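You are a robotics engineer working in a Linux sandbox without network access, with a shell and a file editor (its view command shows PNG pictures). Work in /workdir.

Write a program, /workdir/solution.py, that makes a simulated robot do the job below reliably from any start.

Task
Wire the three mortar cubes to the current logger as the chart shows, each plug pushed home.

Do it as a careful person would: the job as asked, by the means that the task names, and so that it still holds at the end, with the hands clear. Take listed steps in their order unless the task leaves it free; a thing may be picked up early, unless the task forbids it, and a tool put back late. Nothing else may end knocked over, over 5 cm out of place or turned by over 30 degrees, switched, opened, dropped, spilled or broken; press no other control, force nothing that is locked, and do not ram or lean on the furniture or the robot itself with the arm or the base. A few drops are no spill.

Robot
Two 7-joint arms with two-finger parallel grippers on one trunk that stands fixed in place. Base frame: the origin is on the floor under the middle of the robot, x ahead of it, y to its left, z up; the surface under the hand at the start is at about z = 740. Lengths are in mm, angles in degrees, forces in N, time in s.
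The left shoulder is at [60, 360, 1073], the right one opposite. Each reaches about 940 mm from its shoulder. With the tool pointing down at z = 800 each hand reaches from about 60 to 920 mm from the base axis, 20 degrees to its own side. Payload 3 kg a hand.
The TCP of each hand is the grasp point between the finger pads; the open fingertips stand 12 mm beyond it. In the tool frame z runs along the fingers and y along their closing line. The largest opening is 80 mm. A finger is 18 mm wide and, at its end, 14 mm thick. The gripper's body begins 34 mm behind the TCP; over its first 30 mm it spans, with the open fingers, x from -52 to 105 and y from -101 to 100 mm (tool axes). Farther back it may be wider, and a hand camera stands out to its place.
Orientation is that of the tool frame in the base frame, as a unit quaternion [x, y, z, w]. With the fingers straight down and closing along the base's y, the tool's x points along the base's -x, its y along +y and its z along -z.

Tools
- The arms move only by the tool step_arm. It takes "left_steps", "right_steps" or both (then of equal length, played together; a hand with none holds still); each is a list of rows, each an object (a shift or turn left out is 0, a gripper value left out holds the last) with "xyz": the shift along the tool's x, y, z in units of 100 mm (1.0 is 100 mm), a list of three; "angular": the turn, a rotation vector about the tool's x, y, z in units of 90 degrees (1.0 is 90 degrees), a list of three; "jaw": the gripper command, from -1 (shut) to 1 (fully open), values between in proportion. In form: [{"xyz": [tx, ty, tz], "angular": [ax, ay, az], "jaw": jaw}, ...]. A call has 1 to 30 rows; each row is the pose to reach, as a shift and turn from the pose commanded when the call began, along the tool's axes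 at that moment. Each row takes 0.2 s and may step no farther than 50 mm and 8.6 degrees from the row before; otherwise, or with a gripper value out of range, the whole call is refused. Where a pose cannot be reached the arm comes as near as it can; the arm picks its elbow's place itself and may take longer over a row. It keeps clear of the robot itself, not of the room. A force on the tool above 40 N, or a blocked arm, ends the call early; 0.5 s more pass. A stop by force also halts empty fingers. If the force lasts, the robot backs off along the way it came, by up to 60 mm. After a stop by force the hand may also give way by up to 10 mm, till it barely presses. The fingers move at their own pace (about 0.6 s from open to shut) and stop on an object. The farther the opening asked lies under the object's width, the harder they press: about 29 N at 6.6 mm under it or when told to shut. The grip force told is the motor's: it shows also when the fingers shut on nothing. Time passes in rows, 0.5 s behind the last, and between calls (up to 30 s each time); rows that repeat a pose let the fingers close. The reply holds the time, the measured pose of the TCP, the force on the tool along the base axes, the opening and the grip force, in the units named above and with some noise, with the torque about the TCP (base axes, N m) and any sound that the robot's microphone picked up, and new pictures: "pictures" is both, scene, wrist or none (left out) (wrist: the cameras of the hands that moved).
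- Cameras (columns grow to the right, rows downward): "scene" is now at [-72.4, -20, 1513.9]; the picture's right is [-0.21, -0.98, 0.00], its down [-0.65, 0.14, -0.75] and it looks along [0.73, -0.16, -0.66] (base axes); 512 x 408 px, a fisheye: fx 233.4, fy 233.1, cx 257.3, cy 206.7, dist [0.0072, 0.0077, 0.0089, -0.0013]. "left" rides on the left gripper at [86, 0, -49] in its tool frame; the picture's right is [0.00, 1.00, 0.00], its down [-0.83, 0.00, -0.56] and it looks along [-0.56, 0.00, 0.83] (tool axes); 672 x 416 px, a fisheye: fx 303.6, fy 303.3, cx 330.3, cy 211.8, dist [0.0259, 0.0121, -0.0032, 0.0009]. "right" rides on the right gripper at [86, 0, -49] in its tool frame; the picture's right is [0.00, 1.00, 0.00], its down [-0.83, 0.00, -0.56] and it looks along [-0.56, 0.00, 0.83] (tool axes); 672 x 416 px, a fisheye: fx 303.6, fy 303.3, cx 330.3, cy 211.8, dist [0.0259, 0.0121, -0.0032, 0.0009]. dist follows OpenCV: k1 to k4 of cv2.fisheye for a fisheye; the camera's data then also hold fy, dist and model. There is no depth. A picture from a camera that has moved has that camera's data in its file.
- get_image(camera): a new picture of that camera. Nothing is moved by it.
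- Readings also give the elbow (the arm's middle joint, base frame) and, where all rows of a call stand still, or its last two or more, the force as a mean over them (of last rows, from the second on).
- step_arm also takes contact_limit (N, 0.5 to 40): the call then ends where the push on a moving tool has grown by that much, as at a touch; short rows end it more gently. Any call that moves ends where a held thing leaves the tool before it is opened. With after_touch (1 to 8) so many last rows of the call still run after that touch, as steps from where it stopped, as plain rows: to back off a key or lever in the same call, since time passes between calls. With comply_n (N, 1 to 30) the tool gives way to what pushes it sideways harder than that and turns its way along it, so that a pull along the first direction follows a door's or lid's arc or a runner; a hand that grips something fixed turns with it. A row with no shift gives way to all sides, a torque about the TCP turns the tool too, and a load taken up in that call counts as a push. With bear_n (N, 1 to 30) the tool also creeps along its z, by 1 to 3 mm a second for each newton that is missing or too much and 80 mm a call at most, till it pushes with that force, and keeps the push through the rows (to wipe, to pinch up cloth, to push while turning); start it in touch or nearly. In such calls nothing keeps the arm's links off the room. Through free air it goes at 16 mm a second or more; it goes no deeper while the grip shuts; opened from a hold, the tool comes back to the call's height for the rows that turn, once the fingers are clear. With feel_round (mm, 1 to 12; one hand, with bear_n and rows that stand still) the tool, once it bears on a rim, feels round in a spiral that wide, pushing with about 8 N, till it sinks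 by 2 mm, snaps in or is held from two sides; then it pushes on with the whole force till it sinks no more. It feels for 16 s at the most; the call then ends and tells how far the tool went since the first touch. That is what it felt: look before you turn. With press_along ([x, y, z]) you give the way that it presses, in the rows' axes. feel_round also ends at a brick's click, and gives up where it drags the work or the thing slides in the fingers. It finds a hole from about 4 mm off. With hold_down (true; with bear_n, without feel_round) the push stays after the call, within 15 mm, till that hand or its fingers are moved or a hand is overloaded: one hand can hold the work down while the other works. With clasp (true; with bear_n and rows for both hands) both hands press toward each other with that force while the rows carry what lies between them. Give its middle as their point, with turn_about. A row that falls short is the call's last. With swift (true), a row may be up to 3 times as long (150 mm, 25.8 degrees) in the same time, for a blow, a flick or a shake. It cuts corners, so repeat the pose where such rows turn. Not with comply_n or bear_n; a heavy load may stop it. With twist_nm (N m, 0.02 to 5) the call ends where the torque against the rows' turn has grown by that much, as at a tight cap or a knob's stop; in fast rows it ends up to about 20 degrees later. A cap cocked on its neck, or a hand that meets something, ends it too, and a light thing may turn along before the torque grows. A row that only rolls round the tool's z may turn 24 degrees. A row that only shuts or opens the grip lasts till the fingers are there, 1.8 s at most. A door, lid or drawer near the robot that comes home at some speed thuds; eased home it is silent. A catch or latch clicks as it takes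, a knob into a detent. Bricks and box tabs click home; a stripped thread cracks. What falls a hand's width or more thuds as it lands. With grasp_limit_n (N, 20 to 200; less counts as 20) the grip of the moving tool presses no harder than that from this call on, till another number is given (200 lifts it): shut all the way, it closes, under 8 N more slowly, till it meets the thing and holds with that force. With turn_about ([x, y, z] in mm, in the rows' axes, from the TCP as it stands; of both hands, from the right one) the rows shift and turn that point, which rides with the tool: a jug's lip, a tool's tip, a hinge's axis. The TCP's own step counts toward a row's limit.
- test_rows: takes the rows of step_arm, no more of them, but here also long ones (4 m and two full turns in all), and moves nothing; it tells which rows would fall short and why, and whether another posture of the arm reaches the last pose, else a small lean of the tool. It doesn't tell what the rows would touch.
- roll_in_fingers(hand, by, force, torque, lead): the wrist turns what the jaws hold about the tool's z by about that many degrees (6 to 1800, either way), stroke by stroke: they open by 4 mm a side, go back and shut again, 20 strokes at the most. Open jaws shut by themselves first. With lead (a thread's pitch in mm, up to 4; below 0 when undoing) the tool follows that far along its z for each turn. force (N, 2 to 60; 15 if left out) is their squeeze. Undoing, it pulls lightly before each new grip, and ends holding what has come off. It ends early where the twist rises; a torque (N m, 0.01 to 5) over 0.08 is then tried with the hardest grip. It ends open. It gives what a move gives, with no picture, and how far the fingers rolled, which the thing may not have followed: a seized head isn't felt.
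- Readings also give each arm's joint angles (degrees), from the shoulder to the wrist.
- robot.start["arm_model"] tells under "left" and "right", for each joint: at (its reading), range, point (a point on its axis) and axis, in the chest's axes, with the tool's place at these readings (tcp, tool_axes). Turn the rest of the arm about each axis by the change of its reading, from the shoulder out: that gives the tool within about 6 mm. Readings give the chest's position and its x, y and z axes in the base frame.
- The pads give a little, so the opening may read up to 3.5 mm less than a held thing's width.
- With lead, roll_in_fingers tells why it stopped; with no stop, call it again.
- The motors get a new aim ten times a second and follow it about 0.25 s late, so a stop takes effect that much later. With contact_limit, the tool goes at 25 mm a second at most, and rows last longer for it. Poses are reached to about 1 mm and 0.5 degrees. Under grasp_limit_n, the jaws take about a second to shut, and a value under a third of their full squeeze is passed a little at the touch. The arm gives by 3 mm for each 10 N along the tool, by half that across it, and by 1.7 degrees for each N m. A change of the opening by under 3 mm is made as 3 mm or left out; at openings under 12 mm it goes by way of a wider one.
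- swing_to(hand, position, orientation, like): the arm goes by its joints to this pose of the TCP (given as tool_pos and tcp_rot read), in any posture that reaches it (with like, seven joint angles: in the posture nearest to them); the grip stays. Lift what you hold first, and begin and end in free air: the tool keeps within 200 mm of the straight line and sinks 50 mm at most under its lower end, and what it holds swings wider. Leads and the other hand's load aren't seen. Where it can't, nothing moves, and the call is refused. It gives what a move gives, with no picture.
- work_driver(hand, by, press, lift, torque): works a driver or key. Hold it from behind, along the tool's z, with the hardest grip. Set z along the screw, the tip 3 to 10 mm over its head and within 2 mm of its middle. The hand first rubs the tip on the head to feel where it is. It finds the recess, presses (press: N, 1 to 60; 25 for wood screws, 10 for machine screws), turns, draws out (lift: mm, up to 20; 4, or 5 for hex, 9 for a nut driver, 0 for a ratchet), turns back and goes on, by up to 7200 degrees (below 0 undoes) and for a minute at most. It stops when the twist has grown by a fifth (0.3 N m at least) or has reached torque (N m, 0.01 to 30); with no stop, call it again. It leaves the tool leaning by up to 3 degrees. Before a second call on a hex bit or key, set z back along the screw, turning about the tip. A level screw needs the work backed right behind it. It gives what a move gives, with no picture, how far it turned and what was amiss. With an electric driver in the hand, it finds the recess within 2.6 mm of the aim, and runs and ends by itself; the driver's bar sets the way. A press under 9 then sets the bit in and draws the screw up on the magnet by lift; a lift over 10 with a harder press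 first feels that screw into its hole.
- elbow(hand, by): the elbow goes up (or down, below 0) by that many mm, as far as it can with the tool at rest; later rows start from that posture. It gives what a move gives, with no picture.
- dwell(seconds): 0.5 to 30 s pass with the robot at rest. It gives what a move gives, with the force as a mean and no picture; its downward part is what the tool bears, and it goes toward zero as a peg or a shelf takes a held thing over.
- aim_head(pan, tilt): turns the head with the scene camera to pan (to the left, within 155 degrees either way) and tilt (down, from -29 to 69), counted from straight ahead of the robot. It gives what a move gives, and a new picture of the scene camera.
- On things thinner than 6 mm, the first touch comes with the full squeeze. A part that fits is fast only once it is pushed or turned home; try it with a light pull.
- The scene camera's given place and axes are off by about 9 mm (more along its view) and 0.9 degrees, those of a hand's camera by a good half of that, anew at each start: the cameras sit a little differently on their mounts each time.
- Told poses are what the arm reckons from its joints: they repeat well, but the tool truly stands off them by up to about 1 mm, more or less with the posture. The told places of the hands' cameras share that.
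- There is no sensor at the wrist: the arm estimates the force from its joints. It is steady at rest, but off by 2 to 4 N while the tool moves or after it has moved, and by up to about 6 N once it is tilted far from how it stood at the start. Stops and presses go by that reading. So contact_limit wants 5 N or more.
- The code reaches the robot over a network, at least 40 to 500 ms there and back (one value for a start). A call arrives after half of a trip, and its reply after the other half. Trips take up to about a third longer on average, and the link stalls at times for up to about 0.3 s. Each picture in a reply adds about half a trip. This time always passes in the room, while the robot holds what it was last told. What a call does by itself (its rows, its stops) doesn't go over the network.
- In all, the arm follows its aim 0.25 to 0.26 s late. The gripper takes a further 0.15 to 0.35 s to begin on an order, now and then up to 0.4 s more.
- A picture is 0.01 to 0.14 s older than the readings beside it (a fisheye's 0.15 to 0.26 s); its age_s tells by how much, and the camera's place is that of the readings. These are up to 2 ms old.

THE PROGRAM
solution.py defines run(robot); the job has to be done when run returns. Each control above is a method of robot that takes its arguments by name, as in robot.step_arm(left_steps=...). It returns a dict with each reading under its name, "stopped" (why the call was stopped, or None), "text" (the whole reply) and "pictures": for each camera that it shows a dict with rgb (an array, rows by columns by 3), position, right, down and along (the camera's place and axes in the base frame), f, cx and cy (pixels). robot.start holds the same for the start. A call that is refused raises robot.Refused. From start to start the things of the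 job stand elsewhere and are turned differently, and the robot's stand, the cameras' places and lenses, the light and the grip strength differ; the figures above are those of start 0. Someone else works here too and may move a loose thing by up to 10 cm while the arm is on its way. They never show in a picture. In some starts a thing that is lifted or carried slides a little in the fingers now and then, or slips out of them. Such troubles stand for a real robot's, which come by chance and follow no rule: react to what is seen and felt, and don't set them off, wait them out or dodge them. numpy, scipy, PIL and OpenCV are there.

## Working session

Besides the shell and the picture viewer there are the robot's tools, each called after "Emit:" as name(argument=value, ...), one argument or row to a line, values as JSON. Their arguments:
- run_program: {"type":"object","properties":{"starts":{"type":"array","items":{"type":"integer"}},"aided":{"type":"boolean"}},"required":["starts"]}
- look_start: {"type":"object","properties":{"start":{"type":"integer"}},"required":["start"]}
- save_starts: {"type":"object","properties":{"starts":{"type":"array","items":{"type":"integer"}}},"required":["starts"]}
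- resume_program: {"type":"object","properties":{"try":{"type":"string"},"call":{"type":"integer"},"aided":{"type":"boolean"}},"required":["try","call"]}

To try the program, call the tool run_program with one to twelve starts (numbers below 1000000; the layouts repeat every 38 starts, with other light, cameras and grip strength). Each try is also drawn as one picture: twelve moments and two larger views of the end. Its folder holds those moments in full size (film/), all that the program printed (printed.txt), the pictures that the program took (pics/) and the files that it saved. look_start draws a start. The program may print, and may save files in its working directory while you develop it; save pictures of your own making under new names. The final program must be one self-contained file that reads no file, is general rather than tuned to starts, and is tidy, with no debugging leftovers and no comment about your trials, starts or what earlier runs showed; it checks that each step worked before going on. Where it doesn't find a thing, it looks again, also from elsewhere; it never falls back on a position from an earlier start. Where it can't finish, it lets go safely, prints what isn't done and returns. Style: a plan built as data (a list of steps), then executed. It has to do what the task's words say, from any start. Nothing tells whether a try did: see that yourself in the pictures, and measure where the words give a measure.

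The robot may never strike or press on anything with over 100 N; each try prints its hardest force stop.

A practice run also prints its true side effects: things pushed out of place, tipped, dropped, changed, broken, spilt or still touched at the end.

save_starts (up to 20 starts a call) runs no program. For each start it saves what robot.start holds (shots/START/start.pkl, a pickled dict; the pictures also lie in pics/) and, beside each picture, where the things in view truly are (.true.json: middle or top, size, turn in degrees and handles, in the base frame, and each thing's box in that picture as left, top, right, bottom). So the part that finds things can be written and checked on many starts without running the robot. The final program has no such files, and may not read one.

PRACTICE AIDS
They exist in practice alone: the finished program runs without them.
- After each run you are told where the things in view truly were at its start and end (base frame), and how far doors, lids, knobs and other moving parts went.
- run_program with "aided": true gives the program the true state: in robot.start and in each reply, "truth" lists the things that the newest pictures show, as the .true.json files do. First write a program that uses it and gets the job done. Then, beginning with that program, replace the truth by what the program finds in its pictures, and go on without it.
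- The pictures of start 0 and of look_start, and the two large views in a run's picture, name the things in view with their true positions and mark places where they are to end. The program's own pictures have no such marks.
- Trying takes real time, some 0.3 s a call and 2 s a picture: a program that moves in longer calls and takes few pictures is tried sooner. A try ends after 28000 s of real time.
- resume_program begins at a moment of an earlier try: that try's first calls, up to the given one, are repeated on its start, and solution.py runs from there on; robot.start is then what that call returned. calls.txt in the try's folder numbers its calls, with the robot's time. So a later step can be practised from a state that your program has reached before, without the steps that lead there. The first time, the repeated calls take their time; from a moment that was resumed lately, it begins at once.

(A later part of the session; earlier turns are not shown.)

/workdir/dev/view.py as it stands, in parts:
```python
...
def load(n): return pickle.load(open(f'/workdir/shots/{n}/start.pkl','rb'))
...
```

```bash
cd /workdir; cat src/g_job.py
```

```text
# ---------------------------------------------------------------- the job

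TRAVEL_Z = 905.0                # fingertips pass over everything at this height of the TCP
VIEW_Z = 1000.0
PUSH = 30.0
PUSHING_TILT = 25.0
EFFORT = {"plug": 0.0, "rake": 0.8, "backward": 0.9, "cable": 1.2}      # of the ways to get at a plug


class Job:
    """What is known of the bench, and the steps that can be done on it."""

    def __init__(self, robot):
        self.rig = Rig(robot)
        self.things, self.leads, self.ends, self.plans, self.links = [], [], [], [], []
        self.scanned = False
        self.held = None

    # ---- getting about

    def parked(self, hand):
        return np.array([390.0, 400.0 * SIDE[hand], 1060.0]), (0, 0, 0)

    def rise(self):
        """Lifts the hands that are down among the things."""
        low = [hand for hand in HANDS if self.rig.aim[hand][0][2] < TRAVEL_Z - 10]
        if low:
            self.rig.go({hand: [((*self.rig.aim[hand][0][:2], TRAVEL_Z), None)] for hand in low})

    def visit(self, hand, position, angles, opening=80.0, look=True):
        """Brings one hand to a pose in free air, with the other out of its way, and looks from there."""
        rig, other = self.rig, HANDS[hand == "left"]
        self.rise()
        angles = (rig.wrist_yaw(hand, position, angles[0]), *angles[1:])
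        if np.linalg.norm(rig.aim[other][0] - self.parked(other)[0]) > 20:
            rig.move(other, *self.parked(other))
            rig.straighten(other)
        path = [((*position[:2], max(position[2], TRAVEL_Z)), angles)] + [(position, None)] * int(position[2] < TRAVEL_Z)
        reply = rig.go({hand: path}, opening=opening, look=look)
        return rig.view(hand, reply) if look else None

    def peer(self, hand, position, angles):
        """A view from a pose, or from as near to it as the hand reaches."""
        return self.visit(hand, self.rig.within_reach(hand, np.array(position, float), angles), angles)

    def nearest_hand(self, position):
        return min(HANDS, key=lambda hand: np.linalg.norm(position - self.rig.shoulder[hand]))

    def others(self, thing):
        return [other for other in self.things if other is not thing]

    def flatten(self, view, low, high, cell=1.0):
        return Plan(view, low, high, [hull for thing in self.things for hull in thing.hulls()], cell)

    def recover(self):
        """After a setback: lays down what is held and lifts the hands."""
        self.scanned = False
        try:
            if self.held:
                self.lay_down(HANDS)
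        finally:
            if self.held:
                self.let_go(self.held["hand"])
        self.rise()

    def withdraw(self):
        self.rise()
        self.rig.go({hand: [self.parked(hand)] for hand in HANDS}, opening=80.0)

    # ---- finding the sockets

    def survey(self):
        """Finds the things by their sockets, and from the same pictures how the hands' cameras sit."""
        rig, views = self.rig, []
        for x in (480.0, 600.0, 400.0):
            views += rig.look({hand: ((x, 160 * SIDE[hand], 980), (0, 25, 0)) for hand in HANDS})
            if len(pair_groups(views)) >= 4:
                break
        else:
            raise Setback("the sockets were not found")
        places = np.array([group[0]["places"].mean(0) for group in pair_groups(views)])
        front = np.array([np.median(places[:, 0]), (places[:, 1].min() + places[:, 1].max()) / 2 - 60, TABLE_Z])
        stations = [((120, 40, 150, 0, 0, 0), (120, -260, 150, 0, 0, 0)),
                    ((140, 290, 150, 0, 0, 0), (120, -40, 150, 0, 0, 0)),
                    ((160, 300, 145, -35, 15, 0), (140, -150, 145, 35, 15, 0)),
                    ((140, 180, 150, 35, 0, 0), (140, -180, 150, -35, 0, 0)),
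                    ((170, 200, 160, 0, 20, -20), (160, -160, 160, 0, 20, 20))]
        for aside in (0.0, 50.0, -50.0):
            for station in stations:
                views += rig.look({hand: (front + (-back, left + aside, up), angles)
                                   for hand, (back, left, up, *angles) in zip(HANDS, station)})
            groups = [group for group in pair_groups(views) if len(group) > 1]
            if len(groups) >= 6:
                groups = sorted(sorted(groups, key=len)[-6:], key=lambda group: -group[0]["places"][0, 1])
                tracks = [[pair["rings"][k] for pair in group] for group in groups for k in (0, 1)]
                places, rig.mount = adjust(tracks, [g[0]["places"][k] for g in groups for k in (0, 1)], rig.mount)
                low = places[:, 2] < (places[:, 2].min() + places[:, 2].max()) / 2
                if low.sum() == 6:
                    self.logger = Thing(places[low])
                    self.cubes = [Thing(pair) for pair in places[~low].reshape(3, 2, 3)]
                    self.things = [self.logger] + self.cubes
                    note("things", [(thing.middle, round(thing.yaw, 1)) for thing in self.things])
                    return
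        raise Setback("not all sockets were found")

    def refind(self, thing):
        """Looks for a thing's free sockets, from other places too; gives how far they have moved."""
        wanted, views = thing.free(), []
        before = np.array([thing.socket(i) for i in wanted])
        middle = before.mean(0)
        for number, (back, left) in enumerate(((105, 0), (150, 50), (150, -50), (220, 0))):
            views.append(self.peer(self.nearest_hand(middle), (middle[0] - back, middle[1] + left, TRAVEL_Z), (0, 5, 0)))
            seen = wanted & thing.locate(views, self.others(thing), 135.0)
            if len(seen) >= min(len(wanted), 4 if number < 2 else 2):
                return np.linalg.norm(np.array([thing.socket(i) for i in wanted]) - before, axis=1).max()
        raise Setback(f"the sockets of {thing.name} were not found again")

    # ---- backing the things against the rail

    def push_back(self, thing):
        """Slides a loose thing toward the rail with shut fingers, above its sockets, and squares it there."""
        rig, yaw = self.rig, thing.yaw
        left = float(np.clip(12 * yaw, -47, 47)) if thing.is_logger else 0.0
        start, angles = thing.point(-30.0, left, 23.0), (yaw, PUSHING_TILT, 0)
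        hand, way = self.nearest_hand(start), 20.0
        while way < 160 and room(self.others(thing), start + (way + 5) * heading(yaw), angles, 0.0) > 2:
            way += 5
        self.visit(hand, start + (-15, 0, 60), angles, opening=0.0, look=False)
        rig.move(hand, start, step=20)
        self.scanned = False
        stopped = rig.shift(hand, way * heading(yaw), step=1.7, contact_limit=25 if thing.is_logger else 18)["stopped"]
        contact = rig.position(hand)
        thing.middle = thing.middle + max((contact - start) @ heading(yaw) - 17.0, 0) * heading(yaw)
        note(" push", thing.name, hand, "way", way, "went", round((contact - start) @ heading(yaw) - 17.0, 1), str(stopped)[:75])
        if stopped and abs(yaw) > 3 and not thing.is_logger:
            corner = thing.point(CUBE_DEPTH, -math.copysign(CUBE_WIDTH / 2, yaw))
            turns = -np.linspace(0, np.clip(yaw, -15, 15), 13)[1:]
            arc = [(corner + Rotation.from_euler("z", turn, degrees=True).apply(contact - corner),
                    (yaw + turn, PUSHING_TILT, 0)) for turn in turns]
            reply = rig.go({hand: arc}, rest=2, bear_n=14, press_along=(heading(yaw) @ rig.aim[hand][1]).tolist())
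            note(" drag", rig.position(hand) - arc[-1][0], rig.force(hand), str(reply["stopped"])[:75])
        rig.shift(hand, -22 * heading(yaw), step=6)
        return bool(stopped)

    def seat(self):
        """Backs the things against the rail, the nearest first, so that they take the push that a plug needs."""
        for _ in range(20):
            loose = [thing for thing in self.things if thing.free() and thing.pushes_due]
            if not loose:
                return
            thing = min(loose, key=lambda thing: thing.middle[0])
            before = thing.middle
            stopped = self.push_back(thing)
            slid = max(np.linalg.norm(thing.middle - before), self.refind(thing))
            lined_up = thing.middle[0] > max(other.middle[0] for other in self.things) - 3 and abs(thing.yaw) < 2
            thing.pushes_due = 0 if stopped and (slid < 3 or lined_up) else thing.pushes_due - 1
            note("seat", thing.name, "slid", round(slid, 1), thing.middle, round(thing.yaw, 1), "due", thing.pushes_due, "t", self.rig.state["t"], "call", len(LOG))

    # ---- finding the leads

    def table_views(self, offset=(0.0, 0.0)):
        """Plans of the table's two halves, seen by the hands from above."""
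        self.rise()
        x, y = self.logger.middle[:2]
        views = self.rig.look({hand: ((x - 120 + offset[0], y + 160 * SIDE[hand] + offset[1], VIEW_Z), (0, -18, 0))
                               for hand in HANDS}, opening=80.0)
        audit_call()
        for hand in HANDS:
            self.rig.straighten(hand)
        return [self.flatten(view, (x - 390, view.position[1] - 330), (x + 40, view.position[1] + 330)) for view in views]

    def sighted(self, plans):
        plugs = [dict(plug, score=plug["score"] - 0.0003 * np.linalg.norm((plug["place"] - plan.view.position)[:2]))
                 for plan in plans for plug in find_plugs(plan)]
        return distinct(plugs)

    def find_leads(self):
        """Finds the twelve plugs and which of them belong together."""
        plans = []
        for offset in ((0, 0), (40, 60), (40, -60), (-70, 0)):
            plans += self.table_views(offset)
            plugs = self.sighted(plans)
            sets = [[plug for plug in plugs if plug["colour"] == colour][:6] for colour in COLOURS]
            if all(len(some) == 6 and some[-1]["score"] > 0.4 for some in sets):
                break
        else:
            raise Setback("not all plugs were found")
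        self.plans, self.scanned = plans[:2], True
        for some in sets:
            self.leads += min(pairings(some), key=lambda pairs: sum(unlike(a, b) for a, b in pairs))
        for lead in self.leads:
            for end, partner in (lead, lead[::-1]):
                end.update(partner=partner, socket=None, seen=True, stirred=False, sent=None, tries=[])
                self.ends.append(end)
        audit(self)

    def scan(self, wanted):
        """Looks where the loose plugs lie now; looks from other places too if the wanted one does not show."""
        if self.scanned and wanted["seen"]:
            return
        loose, plans = [end for end in self.ends if end["socket"] is None], []
        for offset in ((0, 0), (40, 70), (40, -70), (-80, 0)):
            plans += self.table_views(offset)
            found = follow(loose, self.sighted(plans))
            if any(end is wanted and plug for end, plug in zip(loose, found)):
                break
        for end, plug in zip(loose, found):
            end["seen"] = plug is not None
            if plug:
                end.update(plug, stirred=False, sent=None, tries=end["tries"] if apart(end, plug) < 15 else [])
        self.plans, self.scanned = plans[:2], True
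        audit(self)
        for thing in self.things:
            if thing.free() and not thing.shows([plan.view for plan in plans]):
                moved = self.refind(thing)
                note(" not shown", thing.name, "moved", round(moved, 1))
                thing.pushes_due = max(thing.pushes_due, 4 * (moved > 8))

    def inspect(self, hand, end):
        """Looks straight down on a plug from near, and gives the plan."""
        place = end["place"]
        view = self.peer(hand, (place[0] + 72, place[1], TRAVEL_Z), (0, -14, 0))
        plan = self.flatten(view, place[:2] - (170, 280), place[:2] + (140, 280), 0.7)
        plug = refine_plug(plan, end["colour"], place, end["yaw"])
        note(" inspect", round(plug["score"], 2), "off", plug["place"] - place, round(wrap(plug["yaw"] - end["yaw"]), 1))
        if plug["score"] < 0.3:
            end["stirred"] = end["partner"]["stirred"] = True
            raise Setback("a plug was not where it had been seen")
        end.update(plug)
        return plan

    # ---- handling plugs

    def send(self, end, place, yaw):
        """Notes where a plug is being taken."""
        end["sent"], end["partner"]["stirred"], self.scanned = {"place": np.array(place), "yaw": yaw}, True, False

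    def hover(self, hand, grip, look=False):
        return self.visit(hand, grip.position + 60 * UP, grip.angles, grip.opening, look)

    def set_down(self, hand, position):
        """Lowers the fingers till they touch; gives how far above the position that was."""
        self.scanned = False
        self.rig.move(hand, position + 17 * UP, step=16)
        self.rig.move(hand, position - 4 * UP, step=2.0, contact_limit=5)
        return self.rig.position(hand)[2] - position[2]

    def let_go(self, hand, opening=22.0):
        self.held = None
        self.rig.shift(hand, 0.8 * UP)
        self.rig.move(hand, opening=opening, rest=3)
        self.rig.shift(hand, 50 * UP, step=15)

    def take(self, hand, end, grip, plan):
        """Takes a plug by its body; gives the place of the pin's tip in the tool frame."""
        rig, axis, aside = self.rig, heading(end["yaw"]), heading(end["yaw"] + 90)
        near = self.flatten(self.hover(hand, grip, look=True), end["place"][:2] - 70, end["place"][:2] + 70, 0.5)
        again = refine_plug(near, end["colour"], end["place"], end["yaw"])
        note(" hover", round(again["score"], 2), (again["place"] - end["place"]) @ tool_axes(end["yaw"]), round(wrap(again["yaw"] - end["yaw"]), 1))
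        if again["score"] < 0.0:
            end["stirred"] = end["partner"]["stirred"] = True
            raise Setback("a plug was not where it had been seen")
        position = grip.position + np.clip((again["place"] - end["place"]) @ aside, -5, 5) * (again["score"] > 0.5) * aside
        above = self.set_down(hand, position)
        table = above if abs(above) < 2.2 else 0.5
        if above < 6.0:
            rig.move(hand, position + max(table + grip.rise, above + 0.3) * UP, step=4)
            rig.move(hand, opening=0.0, rest=4)
        note(" touch", round(above, 1), "rise", grip.rise, "opening", grip.opening, "width", rig.width(hand))
        if not 9.0 < rig.width(hand) < 11.7:
            end["stirred"] = True
            self.let_go(hand, grip.opening)
            raise Setback("a plug could not be taken")
        turn = 180.0 * (grip.kind == "backward")
        self.held = {"hand": hand, "end": end, "turn": turn, "ahead": 0.0}
        tip = end["place"] + (BODY_LENGTH / 2 + PIN_LENGTH) * axis + (table - 0.3) * UP
        tip = (tip - rig.position(hand)) @ tool_axes(*grip.angles) * (1, 0, 1)
        self.send(end, end["place"], end["yaw"])
        if not turn and litter(plan, clutter_about(plan, end)[0], end["place"], end["yaw"], (0, 40), (5, 11)).min() > 2:
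            note(" backing out")
            if room(self.things, rig.aim[hand][0] - 36 * axis, grip.angles, 11.0) > 4:
                rig.shift(hand, 5 * UP - 36 * axis, step=10)
        return tip

    def resting_place(self, hands):
        """A bare spot on which the held plug can be laid, and from which one of these hands can take it."""
        rig, hand, end = self.rig, self.held["hand"], self.held["end"]
        ahead, (yaw_now, tilt, _) = self.held["ahead"], rig.angles(hand)
        here = rig.position(hand) + ahead * heading(yaw_now)
        best, least = None, math.inf
        spots = itertools.product(np.arange(-290, -90, 20.0), np.arange(-340, 341, 20.0), (-60, -30, 0, 30, 60))
        for back, left, turn in spots:
            place = np.array([self.logger.middle[0] + back, self.logger.middle[1] + left, PLUG_Z])
            yaw = yaw_now + turn
            cost = np.linalg.norm((place - here)[:2]) / 100 + abs(turn) / 90
            if cost < least and np.linalg.norm(place - end["partner"]["place"]) < 480:
                mine = Grip(place - ahead * heading(yaw), yaw, tilt, 22.0)
                next_one = Grip(place, yaw + self.held["turn"], 10.0, 22.0)
                cost += abs(rig.wrist_yaw(hand, place, yaw) - yaw) + rig.strain(hand, place, yaw) / 10
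                takers = [other for other in hands if next_one.spare_reach(rig, other) > 15 and self.allowed(other, place)]
                if cost < least and takers and mine.spare_reach(rig, hand) > 0 and self.allowed(hand, mine.spot):
                    cost += min(self.awkward(other, next_one) for other in takers) + 40 * (1 - bare_share(self.plans, place, next_one.angles[0]))
                    if cost < least and min(mine.room(self.things), next_one.room(self.things)) > 12:
                        best, least = mine, cost
        note(" lay down", best and (best.spot, round(best.angles[0])), round(least, 2))
        return best or Grip((self.logger.middle[0] - 200, here[1], PLUG_Z), yaw_now, tilt, 22.0)

    def lay_down(self, hands):
        rig, hand, grip = self.rig, self.held["hand"], self.resting_place(hands)
        yaw, here = grip.angles[0], rig.aim[hand][0]
        self.send(self.held["end"], grip.spot + self.held["ahead"] * heading(yaw), yaw + self.held["turn"])
        height = max(here[2], TABLE_Z + 75)
        if min(room(self.things, (*at[:2], height), (turn, *grip.angles[1:]), 11.0) for at in (here, grip.position)
               for turn in np.linspace(rig.angles(hand)[0], yaw, 4)) < 15:
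            height = TRAVEL_Z
        rig.go({hand: [((*here[:2], height), None), ((*grip.position[:2], height), grip.angles)]}, step=20)
        self.set_down(hand, grip.position + 4 * UP)
        self.let_go(hand)

    def rake(self, hand, end, grip, hands):
        """Draws a plug that lies too near the things toward the robot, with shut fingers."""
        rig = self.rig
        for way in np.arange(20.0, 150.0, 8.0):
            after = Grip(end["place"] - (way, 0, 0), end["yaw"], 10.0, 22.0)
            if after.room(self.things) > 14:
                break
        self.hover(hand, grip)
        above = self.set_down(hand, grip.position)
        note(" rake", grip.spot, grip.angles[1], "touch", round(above, 1), "way", round(way))
        self.send(end, after.spot, end["yaw"])
        rig.shift(hand, 0.4 * UP)
        rig.shift(hand, np.array([-way - 12, 0, 0]), step=5, contact_limit=12)
        rig.go({hand: [(rig.aim[hand][0] + (6, 0, 2), None), (rig.aim[hand][0] + (6, 0, 50), None)]}, step=15)

    def draw_out(self, hand, end, grip, hands):
        """Pinches a plug's cable, draws the plug out from under what lies on it, and lays it on a bare spot."""
        rig = self.rig
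        self.hover(hand, grip)
        above = self.set_down(hand, grip.position)
        rig.shift(hand, 0.3 * UP, opening=0.0, rest=4)
        ahead = float(np.linalg.norm(end["place"] - grip.spot))
        note(" draw out", round(ahead), "touch", round(above, 1), "width", rig.width(hand))
        if not 1.0 < rig.width(hand) < 8.0:
            self.let_go(hand, grip.opening)
            raise Setback("a cable could not be pinched")
        self.held = {"hand": hand, "end": end, "turn": 0.0, "ahead": ahead}
        backward = -heading(grip.angles[0])
        ways = itertools.takewhile(lambda way: room(self.things, grip.position + way * backward, grip.angles, 4.0) > 4
                                   and rig.spare_reach(hand, grip.position + way * backward, grip.angles) > 0, range(0, 61, 10))
        rig.shift(hand, 6 * UP + max(ways, default=0) * backward, step=10)
        self.lay_down(hands)

    # ---- plugging in

    def approach(self, thing, index, tilt, tip, depth):
        """The TCP's position with the pin's tip that deep in a socket."""
        return thing.socket(index) + depth * heading(thing.yaw) - tool_axes(thing.yaw, tilt) @ tip

    def carry(self, hand, end, thing, index, tilt, tip):
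        """Brings the held plug over its socket, and makes sure by a look that the socket is still there."""
        rig = self.rig
        over = self.approach(thing, index, tilt, tip, -60.0)
        angles = (rig.wrist_yaw(hand, over, thing.yaw), tilt, 0)
        path, seen = [((*rig.aim[hand][0][:2], TRAVEL_Z - 20), None)], set()
        side = math.copysign(30.0, over[1] - end["partner"]["place"][1])
        was = thing.socket(index)
        try:
            for left in (-side, side):
                reply = rig.go({hand: path + [((over[0], over[1] + left, TRAVEL_Z), angles)]}, step=22, look=True)
                path, seen = [], seen | thing.locate([rig.view(hand, reply)], self.others(thing), 14.0)
                if index in seen:
                    break
        finally:
            self.send(end, rig.position(hand), rig.angles(hand)[0])
        note(" carried", seen, thing.socket(index) - was, round(thing.yaw, 1), "w", rig.width(hand), "F", rig.force(hand), "side", left == side)
        if not 8.5 < rig.width(hand) < 12.5:
            raise Setback("a plug slipped from the fingers")
        if not seen:
            self.lay_down(HANDS)
            thing.pushes_due = 4 * (self.refind(thing) > 8)
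            raise Setback(f"{thing.name} was not where it had been seen")

    def insert(self, hand, end, thing, index, tilt, tip):
        """Pushes the held plug home, lets go of it and looks at it."""
        rig, ahead = self.rig, heading(thing.yaw)
        angles = (thing.yaw, tilt, 0)
        before = self.approach(thing, index, tilt, tip, -22.0)
        rig.go({hand: [((*before[:2], TRAVEL_Z - 25), angles), (before, None)]}, step=20)
        for radius in (4, 8):
            rig.move(hand, self.approach(thing, index, tilt, tip, -7.0), angles, step=8, rest=1)
            reply = rig.press(hand, ahead, PUSH, 10, feel_round=radius)
            pin = rig.position(hand) + rig.axes(hand) @ tip - thing.socket(index)
            note(" feel", radius, pin @ tool_axes(thing.yaw) * (-1, 1, -1), angles_of(rig.axes(hand)) - angles, reply.get("heard"), reply.get(f"the {hand} tool went since the first touch"), rig.force(hand), rig.width(hand), str(reply["stopped"])[24:60])
            if "snap" in str(reply.get("heard")):
                break
            rig.shift(hand, -(pin @ ahead + 12) * ahead, step=4)
        else:
            rig.shift(hand, -40 * ahead, step=15)
            raise Setback("a plug would not go home")
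        self.held = None
        thing.plugged[index] = True
        end.update(socket=(thing, index), place=thing.socket(index))
        rig.move(hand, opening=24.0, rest=3)
        reply = rig.shift(hand, 45 * UP - 8 * ahead, step=15, look=True)
        note(" glare", round(thing.glare(rig.view(hand, reply), index), 2))

    def allowed(self, hand, place):
        """Whether a hand can work there with the other one parked."""
        return np.linalg.norm((place - self.parked(HANDS[hand == "left"])[0])[:2]) > 265

    def awkward(self, hand, grip):
        """What it costs a hand to turn as a grip needs."""
        yaw = self.rig.wrist_yaw(hand, grip.position, grip.angles[0])
        return abs(yaw) / 900 + self.rig.strain(hand, grip.position, yaw) / 100

    def ways(self, thing, index):
        """The hands and tilts with which a socket can be reached."""
        return [(hand, tilt) for hand, tilt in itertools.product(HANDS, (10.0, 16.0, 22.0))
                if self.rig.spare_reach(hand, thing.socket(index) - 8 * heading(thing.yaw), (thing.yaw, tilt, 0)) > 0]

    def choose(self, plan, end, ways):
        """The hand and the grip that promise to get a plug on with the least trouble."""
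        rig, path = self.rig, own_cable(plan, end, 240.0)
        grips = plug_grips(plan, end, (10.0, 16.0, 22.0)) + cable_grips(plan, end, path)
        if Grip(end["place"], end["yaw"], 10.0, 22.0).room(self.things) < 8:
            grips += rakes(plan, end, path)
        options = []
        for grip, hand in itertools.product(grips, HANDS):
            spare = grip.spare_reach(rig, hand)
            if spare > 0 and self.allowed(hand, grip.spot):
                cost = EFFORT[grip.kind] + grip.trouble + self.awkward(hand, grip) + max(60 - spare, 0) / 600
                cost += sum(0.4 + 0.4 * (np.linalg.norm(spot - grip.spot) < 5) for kind, spot in end["tries"] if kind == grip.kind)
                if grip.kind in ("plug", "backward"):
                    cost += grip.angles[1] / 200 + 0.7 * (grip.kind == "plug" and (hand, grip.angles[1]) not in ways)
                options.append((cost, hand, grip))
        for cost, hand, grip in sorted(options, key=lambda option: option[0]):
            if grip.room(self.things) > (2 if grip.kind == "rake" else 4):
                note(" choice", grip.kind, hand, "cost", round(cost, 2), "trouble", round(grip.trouble, 2), "tilt", grip.angles[1], "yaw", round(rig.wrist_yaw(hand, grip.position, grip.angles[0])))
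                end["tries"].append((grip.kind, grip.spot))
                return hand, grip
        raise Setback("a plug lies where it cannot be taken")

    def plug_in(self, end, thing, index):
        """Takes one end of a lead to its socket or, where it cannot be taken as it lies, frees it first."""
        self.seat()
        self.scan(end)
        note("plug", end["colour"], [e is end for e in self.ends].index(True), end["place"][:2], round(end["yaw"]), "seen", end["seen"], "->", thing.name, index, "t", self.rig.state["t"], "call", len(LOG))
        ways = self.ways(thing, index)
        if not end["seen"] or not ways:
            raise Setback("the plug was not found" if ways else "the socket is out of reach")
        if thing.pushes_due:
            return
        hands = {hand for hand, _ in ways}
        takers = sorted(hands, key=lambda hand: self.awkward(hand, Grip(end["place"], end["yaw"], 10.0, 22.0)))
        above = end["place"] + (72, 0, TRAVEL_Z - PLUG_Z)
        lookers = [hand for hand in takers if self.rig.spare_reach(hand, above, (0, -14, 0)) > -30 and self.allowed(hand, above)]
        plan = self.inspect((lookers + [self.nearest_hand(end["place"])])[0], end)
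        hand, grip = self.choose(plan, end, ways)
        if grip.kind == "rake":
            self.rake(hand, end, grip, hands)
        elif grip.kind == "cable":
            self.draw_out(hand, end, grip, hands)
        else:
            tip, tilt = self.take(hand, end, grip, plan), grip.angles[1]
            if grip.kind == "plug" and (hand, tilt) in ways:
                self.carry(hand, end, thing, index, tilt, tip)
                self.insert(hand, end, thing, index, tilt, tip)
            else:
                self.lay_down(hands)

    def read_chart(self):
        c = self.logger.middle
        self.peer("left", (c[0] - 40, c[1] + 20, 1020), (0, 45, 0))
        for cube, name in zip(self.cubes, "ABC"):
            cube.name = "cube " + name
        self.links = [(self.cubes[0], 1), (self.cubes[1], 2), (self.cubes[2], 0)]
```

```bash
cd /workdir; cat src/h_plan.py dev/dbg.py dev/lib.py dev/calls.py dev/sv.py dev/t10.py dev/t8.py; ls runs; ls shots
```

```text
# ---------------------------------------------------------------- the plan

Step = collections.namedtuple("Step", "what action done tries")


def facing(lead):
    return unit(heading(lead[0]["yaw"]) + heading(lead[1]["yaw"]))


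def unlike(a, b):
    """How little two plugs look like the two ends of a folded lead."""
    offset = a["place"] - b["place"]
    return math.hypot(np.linalg.norm(offset) - 40, offset @ facing((a, b)), 0.5 * wrap(a["yaw"] - b["yaw"]))


def opening_steps(job):
    return [Step("find the cubes and the logger", job.survey, lambda: job.things, 2),
            Step("read the chart", job.read_chart, lambda: job.links, 2),
            Step("find the six leads", job.find_leads, lambda: job.leads, 2)]


def wiring_steps(job):
    """Gives each lead to the link that it lies nearest to; the farthest lead goes first, and its nearer plug first."""
    wires = []
    for pole, colour in enumerate(COLOURS):
        leads = [lead for lead in job.leads if lead[0]["colour"] == colour]
        costs = [[((lead[0]["place"] - 150 * facing(lead))[1] - cube.middle[1]) ** 2 for cube, _ in job.links] for lead in leads]
        for lead, number in zip(leads, optimize.linear_sum_assignment(costs)[1]):
            cube, channel = job.links[number]
            wires.append((lead, [(cube, pole), (job.logger, 2 * channel + pole)]))
    steps = []
    for lead, sockets in sorted(wires, key=lambda wire: -wire[0][0]["place"][0] - wire[0][1]["place"][0]):
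        from_left = sorted(lead, key=lambda end: -np.cross(facing(lead), end["place"])[2])
        sockets.sort(key=lambda socket: -socket[0].socket(socket[1])[1])
        for end, (thing, index) in sorted(zip(from_left, sockets), key=lambda item: item[0]["place"][0]):
            steps.append(Step(f"plug a {end['colour']} lead into {thing.socket_name(index)}",
                              functools.partial(job.plug_in, end, thing, index), functools.partial(end.get, "socket"), 12))
    return steps


def execute(job, steps):
    """Repeats each step till its check holds; gives what could not be done."""
    failures = []
    for step in steps:
        reason = "it took too many tries"
        for _ in range(step.tries):
            if step.done():
                break
            try:
                step.action()
            except (Setback, job.rig.robot.Refused) as setback:
                reason = setback
                note("SETBACK", str(setback)[:150], "call", len(LOG))
                with contextlib.suppress(Setback, job.rig.robot.Refused):
                    job.recover()
        if not step.done():
            failures.append(f"{step.what} ({reason})")
    return failures


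def run(robot):
    job = Job(robot)
    try:
        failures = execute(job, opening_steps(job)) or execute(job, wiring_steps(job))
        job.table_views()
        job.rig.look({hand: ((job.logger.middle[0] - 130, job.logger.middle[1] + 170 * SIDE[hand], 940), (0, 5, 0)) for hand in HANDS})
        job.withdraw()
        print("not done: " + "; ".join(failures) if failures else "all six leads are plugged home")
    finally:
        save_log(job)

import pickle, time
_call = Rig.call
LOG = []
AUDIT = []
def _logged(self, name, **kw):
    r = _call(self, name, **kw)
    LOG.append((name, kw, r))
    return r
Rig.call = _logged
def save_log(job=None):
    pickle.dump(LOG, open('log.pkl', 'wb'))
    if job: pickle.dump((job.rig.mount, AUDIT), open('audit.pkl', 'wb'))
np.set_printoptions(precision=1, suppress=True, linewidth=170)
NOTES = open('notes.txt', 'w')
def note(*a):
    print(*[str(x).replace('np.float64','').replace('array','') for x in a], file=NOTES, flush=True)
SCANS = []
def audit_call():
    SCANS.append(len(LOG))
def audit(job):
    AUDIT.append(dict(call=SCANS[-1], things=[dict(vars(t), plugged=list(t.plugged)) for t in job.things],
        ends=[dict(colour=e['colour'], place=e['place'].copy(), yaw=e['yaw'], seen=e['seen'], score=e['score'], socket=e['socket'] and (job.things.index(e['socket'][0]), e['socket'][1])) for e in job.ends]))
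import glob, pickle, sys, time, os
for f in sorted(glob.glob('/workdir/src/*.py')):
    exec(compile(open(f).read(), f, 'exec'))
np.set_printoptions(precision=1, suppress=True, linewidth=170)
sys.path.insert(0,'/workdir/dev')
from mont import mont
def logviews(run):
    L = pickle.load(open(f'/workdir/runs/{run}/log.pkl','rb'))
    return [View(p, h) for n,kw,r in L for h,p in r.get('pictures',{}).items() if h!='scene']
def out(im, name='m0'): cv2.imwrite(f'/workdir/dev/{name}.png', np.clip(im,0,255).astype(np.uint8)[...,::-1] if im.ndim==3 else np.clip(im,0,255).astype(np.uint8))
import sys,pickle,numpy as np
from lib import *
run=sys.argv[1]; L=pickle.load(open(f'/workdir/runs/{run}/log.pkl','rb'))
def line(i):
    n,kw,r=L[i]
    hs=[h for h in HANDS if h+'_steps' in kw]
    o={k:v for k,v in kw.items() if not k.endswith('_steps') and k not in('press_along','pictures')}
    s=f"{i+1} t={r.get('t')} {o if o else ''} "
    for h in hs:
        s+=f"{h[0]}[{len(kw[h+'_steps'])}] {np.array(r[h+'_tool_pos'])} {angles_of(Rotation.from_quat(r[h+'_tcp_rot']).as_matrix())} F{np.array(r[h+'_contact_force'])} w{r[h+'_gripper_width']} "
    extra=[l[:170] for l in r['text'].split('\n') if not l.startswith(('left_','right_','chest','head','t:','left joints','right joints','stops so','picture'))]
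    return s+(' '.join(extra))
if len(sys.argv)>2:
    for i in range(int(sys.argv[2])-1,min(int(sys.argv[3]),len(L))): print(line(i))
else:
    for i,(n,kw,r) in enumerate(L):
        t=r['text']
        if (r.get('stopped') and 'as much as was asked' not in r['stopped'] and 'feel_round' not in kw) or 'short' in t or ('heard' in r and 'feel_round' not in kw): print(line(i))
# show logged views: python3 sv.py RUN COLS ZOOM x0,y0,x1,y1 CALLh ...
from lib import *
run,cols,z=sys.argv[1],int(sys.argv[2]),float(sys.argv[3]); a=sys.argv[4:]
crop=[int(v) for v in a.pop(0).split(',')] if ',' in a[0] else [0,0,672,416]
L=pickle.load(open(f'/workdir/runs/{run}/log.pkl','rb'))
ims=[]
for k in a:
    h={'l':'left','r':'right'}.get(k[-1]); i=int(k.rstrip('lr'))-1
    P=L[i][2]['pictures']; im=np.ascontiguousarray(P[h or list(P)[0]]['rgb'][::-1,::-1][crop[1]:crop[3],crop[0]:crop[2]])
    im=cv2.resize(im,None,fx=z,fy=z,interpolation=cv2.INTER_CUBIC); cv2.putText(im,k,(5,16),0,0.55,(255,255,0),1); ims.append(im)
out(mont(ims,cols))
from lib import *
def replay_survey(run):
    L=pickle.load(open(f'/workdir/runs/{run}/log.pkl','rb'))
    views=[View(p,h) for n,kw,r in L[:6] for h,p in r.get('pictures',{}).items() if h!='scene']
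    groups=[g for g in pair_groups(views) if len(g)>1]
    groups=sorted(sorted(groups,key=len)[-6:],key=lambda g:-g[0]['places'][0,1])
    tracks=[[pair['rings'][k] for pair in g] for g in groups for k in (0,1)]
    places,mount=adjust(tracks,[g[0]['places'][k] for g in groups for k in (0,1)],{h:np.zeros(6) for h in HANDS})
    return L,views,places,mount
def survey_of(run):
    f=f'/workdir/dev/sv_{run}.pkl'
    if not os.path.exists(f):
        L,views,places,mount=replay_survey(run); pickle.dump((places,mount),open(f,'wb'))
    places,mount=pickle.load(open(f,'rb'))
    L=pickle.load(open(f'/workdir/runs/{run}/log.pkl','rb'))
    def V(i,h=None):
        P=L[i-1][2]['pictures']; h={'l':'left','r':'right'}.get(h,list(P)[0]); return View(P[h],h,mount[h])
    low=places[:,2]<(places[:,2].min()+places[:,2].max())/2
    return L,V,[Thing(places[low])]+[Thing(p) for p in places[~low].reshape(3,2,3)]
if __name__=='__main__':
    L,V,T=survey_of(sys.argv[1])
    views=[V(i,h) for i in range(1,7) for h in 'lr']
    ims=[]
    t=T[3]; a,l=heading(t.yaw),heading(t.yaw+90)
    for v in sorted(views,key=lambda v:np.linalg.norm(v.position-t.middle))[:5]:
        face=v.sample(grid(t.point(0,60,45),-UP/2,-l/2,220,240))[0]
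        top=v.sample(grid(t.point(135,60,40),-a/2,-l/2,280,240))[0]
        ims.append(np.vstack([top,face]))
    t=T[0]; a,l=heading(t.yaw),heading(t.yaw+90); im2=[]
    for v in sorted(views,key=lambda v:np.linalg.norm(v.position-t.middle))[:2]:
        face=v.sample(grid(t.point(0,150,45),-UP/2,-l/2,190,600))[0]
        top=v.sample(grid(t.point(135,150,40),-a/2,-l/2,280,600))[0]
        im2.append(np.vstack([top,face]))
    out(np.vstack([np.hstack(ims),np.hstack(im2)]))
from lib import *
ims=[]
for s in range(12):
    V=logviews(f'008_start{s}'); P,M=pickle.load(open(f'cal8_{s}.pkl','rb'))
    for v in V: v.seat(M[v.hand])
    for v in (V[12],V[15]):
        x=P[:,0].max()+200; c=P[4:10,1].mean()
        rgb,seen=v.sample(grid((x,c+230,1060),-UP,(0,-1,0),260,460))
        ims.append(rgb)
out(mont([np.clip(i,0,255).astype(np.uint8) for i in ims],4))
003_start0
004_start0
004_start17
004_start19
004_start25
004_start31
004_start5
005_start0
006_start17
006_start5
007_start0
007_start19
007_start26
007_start31
007_start4
008_start0
008_start1
008_start10
008_start11
008_start2
008_start3
008_start4
008_start5
008_start6
008_start7
008_start8
008_start9
009_start0
009_start10
009_start5
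009_start7
010_start0
010_start1
010_start10
010_start2
010_start5
010_start7
011_start0
011_start1
011_start10
011_start3
011_start5
011_start6
0
1
10
11
12
13
14
15
16
17
18
19
2
20
21
22
23
24
25
26
27
28
29
3
30
31
32
33
34
35
36
37
4
5
6
7
8
9
```

View /workdir/start0/pics/000_scene.png

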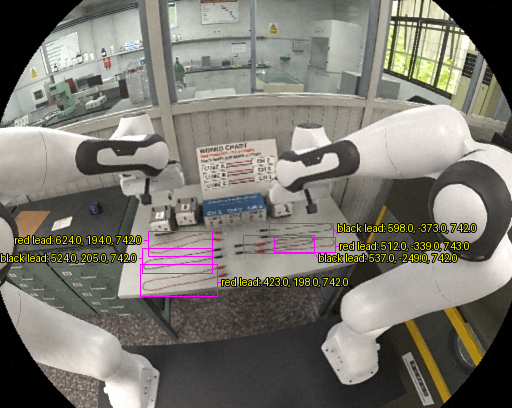

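```bash
cd /workdir; ls runs/010_start0 runs/010_start0/film | head -40; cat runs/010_start0/notes.txt | cut -c1-200 | head -120
```

```text
runs/010_start0:
audit.pkl
calls.txt
film
film.png
log.pkl
notes.txt
pics
printed.txt
solution.py

runs/010_start0/film:
00_0s.png
01_53s.png
02_92s.png
03_163s.png
04_262s.png
05_368s.png
06_571s.png
07_745s.png
08_923s.png
09_1152s.png
10_1347s.png
11_1635s.png
things [(([690.7, -77. , 779. ]), 1.1), (([661.8, 267.6, 798.9]), 1.3), (([697.1, 151.4, 798.8]), -3.2), (([ 673.1, -298.2,  800.2]), 3.1)]
 straighten right [-31.8, -42.4, 23.0, 156.0, 17.0, 65.0, -21.4] [-6.7, -39.0, -0.2, 156.4, -0.2, 62.5, -6.7] [-0.1 -0.1 -0.4] None
 push cube A left way 100.0 went 48.8 stopped in row 14 (left hand): the force on the tool changed by as much as 
seat cube A slid 48.8 [710.2 271.4 798.9] -0.3 due 0 t 47.7 call 18
 push cube C right way 160.0 went 37.7 stopped in row 8 (right hand): the force on the tool changed by as much as 
 drag [-2.7 -7.4 -6.5] [-1.9 -3.4  0.5] stopped in row 1 (right hand): the force on the tool passed its limit at 40
seat cube C slid 37.7 [ 711.2 -290.8  800.2] 0.5 due 0 t 68.7 call 27
 push the logger right way 160.0 went 20.7 stopped in row 29 (right hand): the force on the tool changed by as much as
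seat the logger slid 20.7 [712.1 -75.4 779. ] 0.4 due 0 t 83.9 call 33
 push cube B left way 75.0 went 13.3 stopped in row 23 (left hand): the force on the tool changed by as much as 
 drag [-2.2 -0.2 -6.4] [-13.7   1.3   0.3] None
seat cube B slid 13.3 [711.5 144.5 798.8] -0.2 due 0 t 104.8 call 41
plug red 2 [612.   18.4] -104 seen True -> the logger 4 t 107.6 call 42
 inspect 0.98 off [ 1.  -0.6  0. ] -0.5
 choice rake left cost 0.86 trouble 0.06 tilt 20.0 yaw 0
 rake [641.3  39.1 745.5] 20.0 touch 0.3 way 28
plug red 2 [582.6  18.8] -104 seen True -> the logger 4 t 129.7 call 52
 inspect 0.99 off [ 0.1 -0.   0. ] 0.5
 choice plug left cost 1.3 trouble 1.1 tilt 16.0 yaw -104
 hover 0.98 [ 0.9 -0.7  0. ] -0.5
 touch 0.4 rise 3.8 opening 17.0 width 9.8
 carried {0, 1, 2, 4, 5} [-1.9 -1.5  0. ] 0.0 w 9.8 F [-0.2 -0.4 -1. ] side False
 feel 4 [31.1  1.5 -6.2] [-0.3 -8.9  1.9] snap [21.9, 0.2, 0.3] [-10.3   6.    5. ] 10.1 hand): it sank and bears again, or i
 glare 0.31
plug red 3 [652.2   6.1] -114 seen True -> cube B 0 t 170.8 call 67
 inspect 0.99 off [0.4 0.5 0. ] 0.5
 choice rake left cost 0.86 trouble 0.06 tilt 30.0 yaw 0
 rake [682.8  17.6 745.5] 30.0 touch 0.6 way 68
 straighten left [39.7, 22.9, -17.0, 96.5, 14.0, 78.7, 18.1] [25.8, 22.1, -0.8, 96.7, 8.2, 77.8, 22.1] [-0.2  0.4  0.3] None
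plug red 3 [576.6   9.6] -139 seen True -> cube B 0 t 194.8 call 78
 inspect 0.99 off [0.6 1.1 0. ] -1.0
 choice plug left cost 0.24 trouble 0.03 tilt 10.0 yaw -140
 hover 0.98 [-4.2 -1.1  0. ] -0.5
 touch 0.6 rise 0.0 opening 22.0 width 10.1
 carried {0, 1} [ 0.5 -0.1  0. ] -0.2 w 10.1 F [-0.9 -1.  -0.9] side False
 feel 4 [18.9  0.9 -1.9] [ 0.2 -3.2  0.5] snap [14.6, 0.1, 1.7] [-3.6  1.  -1.6] 10.1 hand): it sank and bears again, or i
 glare 0.35
plug black 10 [ 588.2 -188.7] 87 seen True -> the logger 1 t 237.4 call 95
 inspect 0.8 off [1.7 0.8 0. ] 0.0
 choice plug right cost 0.15 trouble 0.0 tilt 10.0 yaw 87
 hover 0.81 [1.8 2.  0. ] 0.0
 touch 0.8 rise 0.0 opening 22.0 width 10.1
 carried {0, 1, 2, 3, 4, 5} [ 1.7  1.9 -0. ] -0.0 w 10.1 F [ 0.2 -2.   0.1] side False
 feel 4 [19.1  0.1  0.7] [ 0.1 -1.2 -0.5] snap [17.8, -0.2, 1.4] [-1.8 -1.3  0.3] 10.1  hand): it sank and bears again, or 
 glare 0.27
plug black 11 [ 630.2 -189.8] 93 seen True -> cube C 1 t 275.1 call 110
 inspect 0.81 off [2.4 0.5 0. ] 0.5
 choice rake right cost 0.84 trouble 0.04 tilt 20.0 yaw 0
 rake [ 652.6 -201.3  745.5] 20.0 touch 0.8 way 84
 straighten right [30.9, 15.1, -20.5, 108.0, 8.7, 75.9, 6.9] [15.0, 14.3, -3.2, 108.1, 4.5, 75.4, 10.0] [ 0.9  0.1 -0.5] None
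plug black 11 [ 545.1 -183.2] 94 seen True -> cube C 1 t 303.0 call 121
 inspect 0.63 off [1.  1.6 0. ] 0.0
 choice cable right cost 2.78 trouble 1.48 tilt 4.0 yaw -90
 draw out 193 touch 0.9 width 2.7
 lay down (([ 507. , -247.3,  745.5]), -60) 1.42
plug black 11 [ 561.7 -163.4] 22 seen True -> cube C 1 t 341.9 call 138
 inspect 0.78 off [0.8 0.3 0. ] 0.5
 choice plug right cost 0.08 trouble 0.0 tilt 10.0 yaw 23
 hover 0.84 [-1.2  1.7  0. ] -0.5
 touch 0.8 rise 0.0 opening 22.0 width 10.1
 carried {1} [ 0.3 -0.4  0. ] 0.5 w 10.1 F [ 0.2 -0.8  0.1] side False
 feel 4 [18.5 -0.5 -0.2] [-0.5 -0.7  0. ] snap [16.8, 0.2, 0.4] [-3.4 -1.2  0.4] 10.1  hand): it sank and bears again, or 
 glare 0.3
plug black 8 [518.5 -38.9] 74 seen True -> cube B 1 t 379.3 call 153
 inspect 0.68 off [0.7 2.3 0. ] -2.0
 choice plug right cost 3.13 trouble 3.0 tilt 10.0 yaw 72
 hover 0.75 [-0.5  1.8  0. ] 1.0
 touch 3.6 rise 3.8 opening 22.0 width 10.1
 backing out
 carried {0, 1} [1.7 2.5 0. ] -0.2 w 10.1 F [-1.3 -2.8 -0.1] side False
 feel 4 [28.1 -1.5 -6.4] [ 0.3 -8.9 -1.5] snap [32.2, -2.3, 0.3] [-5.8 -3.6  1.9] 10.1  hand): it sank and bears again, or 
 glare 0.2
plug black 9 [608.3  26.3] 107 seen True -> the logger 5 t 421.3 call 169
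 inspect 0.81 off [2.3 3.9 0. ] -1.0
 choice rake left cost 0.84 trouble 0.04 tilt 20.0 yaw 0
 rake [636.8  18.6 745.5] 20.0 touch 0.7 way 28
plug black 9 [576.5  27.5] 116 seen True -> the logger 5 t 449.0 call 180
 inspect 0.83 off [1.  0.5 0. ] 1.0
 choice cable right cost 2.32 trouble 1.08 tilt 4.0 yaw 40
 draw out 185 touch 0.7 width 2.3
 lay down (([ 419.5, -252.8,  745.5]), 40) 1.48
plug black 9 [ 593.5 -126.1] 37 seen True -> the logger 5 t 484.5 call 195
 inspect 0.85 off [1.4 1.6 0. ] 0.0
 choice plug right cost 0.09 trouble 0.0 tilt 10.0 yaw 37
 hover 0.89 [0.6 0.4 0. ] -1.5
 touch 0.6 rise 0.0 opening 22.0 width 10.1
 carried {0, 1, 2, 3, 4, 5} [ 0.6 -0.1 -0. ] 0.5 w 10.1 F [-0.4 -1.9 -0.3] side False
 feel 4 [18.3 -0.6  0.4] [-0.4 -0.8 -0.4] snap [16.5, 0.3, 0.5] [-2.1 -3.1 -0.6] 10.1  hand): it sank and bears again, or 
 glare 0.31
plug black 7 [513.2  19.5] -88 seen True -> the logger 3 t 519.4 call 210
 inspect 0.83 off [-0.4 -0.6  0. ] 0.5
 choice plug left cost 0.47 trouble 0.32 tilt 10.0 yaw -88
 hover 0.86 [-0.  -0.1  0. ] -0.5
 touch 3.9 rise 3.8 opening 22.0 width 10.1
 carried {0, 1, 3, 4, 5} [-1.1 -1.3 -0. ] -0.0 w 10.1 F [-0.6 -0.3 -1. ] side False
 feel 4 [28.1  1.8 -6. ] [-0.1 -7.4  1.3] snap [22.1, 0.7, -0.4] [-3.3 -0.1 -1.6] 10.1 hand): it sank and bears again, or i
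 glare 0.24
plug black 6 [558.5  10.3] -132 seen True -> cube A 1 t 558.9 call 225
 inspect 0.89 off [ 1.1 -0.6  0. ] 0.0
 choice plug left cost 0.2 trouble 0.0 tilt 10.0 yaw -132
 hover 0.85 [-0.6 -1.7  0. ] 0.5
 touch 0.6 rise 0.0 opening 22.0 width 10.1
 backing out
 carried {0, 1} [2.1 0.4 0. ] -0.1 w 10.1 F [-1.3 -1.4 -1.8] side False
 feel 4 [17.2  0.9  0.6] [ 0.1 -1.4  0.2] snap [12.5, 0.1, 0.7] [-1.5 -0.4 -1.4] 10.1 hand): it sank and bears again, or i
 glare 0.27
plug red 5 [ 477.2 -126.8] 68 seen True -> the logger 0 t 598.1 call 241
 inspect 0.66 off [0.9 2.6 0. ] 0.5
 choice cable right cost 1.45 trouble 0.18 tilt 4.0 yaw 68
 draw out 58 touch 0.8 width 2.7
 lay down (([ 399.2, -170.2,  745.5]), 68) 1.52
 straighten right [-10.4, 15.1, 23.9, 108.6, -1.9, 75.2, 14.6] [10.3, 14.0, 1.7, 108.4, 3.4, 75.4, 10.6] [1.1 0.1 0.4] None
 not shown the logger moved 16.7
 not shown cube C moved 30.7
plug red 5 [ 420.6 -118.4] 72 seen True -> the logger 0 t 642.8 call 260
 push cube C right way 160.0 went 1.8 stopped in row 16 (right hand): the force on the tool changed by as much as
seat cube C slid 12.0 [ 709.4 -266.9  800.2] 0.5 due 3 t 653.9 call 266
 push the logger right way 160.0 went 7.8 stopped in row 20 (right hand): the force on the tool passed its limit at 1
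seat the logger slid 8.0 [710.2 -75.1 779. ] 1.1 due 3 t 666.8 call 272
 push cube C right way 160.0 went -12.8 stopped in row 8 (right hand): the force on the tool changed by as much as 
```

```bash
cd /workdir/dev; cat t11.py t12.py; python3 t12.py 2>&1 | tail -20; cat x1.py | head -50
```

```text
from bench import *
for run in ['009_start0','009_start5','009_start7','009_start10']:
    for case in list(cases(run))[1::5]:
        run,call,r,mount,things=case
        vs=[View(r['pictures'][h],h,mount[h]) for h in HANDS]
        t0=time.process_time(); n=[len(v.rings) for v in vs]; t1=time.process_time()
        s=''
        for t in things:
            m=t.middle.copy(); y=t.yaw; free=sum(not p for p in t.plugged)
            seen=t.locate(vs,[o for o in things if o is not t],135)
            s+=f' | {len(seen)}/{free} {(t.middle-m)[:2]} {t.yaw-y:.1f}'
        print(run,call,n,round(t1-t0,1),s)
from bench import *
case=[c for c in cases('009_start0') if c[1]==291][0]
run,call,r,mount,things=case
ims=[]
for h in HANDS:
    v=View(r['pictures'][h],h,mount[h]); im=cv2.resize(v.rgb,None,fx=1.4,fy=1.4)
    for g in v.rings:
        print(h,g['red'],g['place'],round(g['quality'],2)); cv2.circle(im,tuple(int(1.4*a) for a in g['pixel']),12,(0,255,0),1)
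    ims.append(np.ascontiguousarray(im[::-1,::-1]))
out(mont(ims,2))
left False [712.5 296.5 795.2] 0.94
left True [712.2 -53.9 776.7] 0.92
left True [712.9  40.3 775.2] 0.94
left False [712.6 123.7 794.1] 0.85
left True [708.6 166.6 799.7] 0.88
left False [713.8  -4.7 772.8] 0.88
left False [718.3 257.7 785.6] 0.88
left False [ 721.3 -107.6  761.5] 0.9
left False [738.4  38.2 808.8] 0.82
left False [781.6 171.6 860.7] 0.83
left False [879.9 204.1 795.2] 0.86
left False [ 794.4 -155.4  841.2] 0.82
right True [ 715.9 -270.7  791.3] 0.96
right False [714.5 -48.7 771.9] 0.93
right False [ 718.9 -188.5  763.3] 0.86
right False [ 726.7 -321.6  773.8] 0.91
right True [ 718.9 -142.3  763.4] 0.91
right False [ 838.  -337.1  814.8] 0.87
right True [ 902.7 -269.5  776.2] 0.83
right False [726.8 -83.8 750.4] 0.89

import re
def run(robot):
    job = Job(robot); rig = job.rig
    try:
        job.survey(); job.seat()
        styles = {False: dict(base=(0,16,0,0,25,0), straddle=(0,16,25,0,25,80), corner=(0,24,0,30,25,0), wide=(0,22,0,0,25,40), top=(0,33,0,0,25,0), steep=(0,16,0,0,50,0)),
                  True: dict(base=(0,16,0,0,25,0), high=(0,35,0,0,25,0), corner=(0,24,0,30,25,0), side=(0,24,0,90,0,0), low=(0,-18,0,0,25,0), steep=(0,16,0,0,50,0))}
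        for rnd in range(2):
          for thing in (job.logger, job.cubes[2], job.cubes[0]):
            hand = job.nearest_hand(thing.middle)
            for name, (left, up, depth, dyaw, tilt, opening) in styles[thing.is_logger].items():
              try:
                if name in ('base','straddle','side'): job.refind(thing)
                yaw = thing.yaw; ahead = heading(yaw)
                dyaw = dyaw * (-SIDE[hand] if name!='side' else -SIDE[hand])
                angles = (yaw+dyaw, tilt, 0)
                corners = np.array([(x, s*(opening/2+14), 12) for x in (-9,9) for s in (-1,1)]) @ tool_axes(*angles).T
                lead = corners[corners@ahead > (corners@ahead).max()-1].mean(0)
                at = thing.point(depth, left, up) - lead
                start = at - (depth+14)*ahead
                if rig.spare_reach(hand, at, angles) < 0 or room(job.others(thing), at, angles, opening) < 0:
                    note('skip', thing.is_logger, name); continue
                job.visit(hand, start + (-10,0,50), angles, opening=float(opening), look=False)
                rig.move(hand, start, step=20)
                for k in range(3):
                    rig.move(hand, at - 7*ahead + (0,0,k-1.0), step=8)
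                    r1 = rig.shift(hand, 22*ahead, step=1.7, contact_limit=24)
                    p1 = (rig.position(hand)-at) @ tool_axes(yaw) * (-1,1,-1); f1 = rig.force(hand)
                    s1 = re.findall(r'limit at (\d+)', str(r1['stopped'])); s2 = None; p2=None
                    if not s1:
                        here = rig.aim[hand][0]; side = heading(yaw+90)*(1.0 if name=='straddle' else 2.5)
                        r2 = rig.go({hand: [(here+side,None),(here-side,None),(here,None)]}, step=1.0, bear_n=24, press_along=(ahead@rig.aim[hand][1]).tolist())
                        s2 = re.findall(r'limit at (\d+)', str(r2['stopped'])); p2=(rig.position(hand)-at) @ tool_axes(yaw) * (-1,1,-1)
                    note('R', 'logger' if thing.is_logger else 'cube', name, s1, s2, p1, f1, p2, rig.force(hand))
                    rig.shift(hand, -12*ahead, step=6)
                rig.move(hand, start, step=10)
              except (Setback, robot.Refused) as e:
                note('setback', name, e)
    finally:
        save_log(job)
```

```bash
cd /workdir/dev; python3 t10.py 008_start3 && echo ok; python3 - <<'E'
import pickle
L=pickle.load(open('/workdir/runs/010_start0/log.pkl','rb'))
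for i in (63,64,91):
    print(i+1,L[i][0],{k:v for k,v in L[i][1].items() if 'steps' not in k}); print('\n'.join(l for l in L[i][2]['text'].split('\n') if not l.startswith(('left_','right_','chest','head'))))
E
```

```text
ok
64 step_arm {'pictures': 'none'}
t: 165.5
left joints allow a turn about the tool's z of: [250.0, -80.0]
stops so far: 1, the hardest at 40 N
65 step_arm {'pictures': 'wrist'}
t: 167.2
left joints allow a turn about the tool's z of: [260.0, -80.0]
stops so far: 1, the hardest at 40 N
92 step_arm {'pictures': 'none'}
t: 231.6
left joints allow a turn about the tool's z of: [260.0, -130.0]
stops so far: 1, the hardest at 40 N
```

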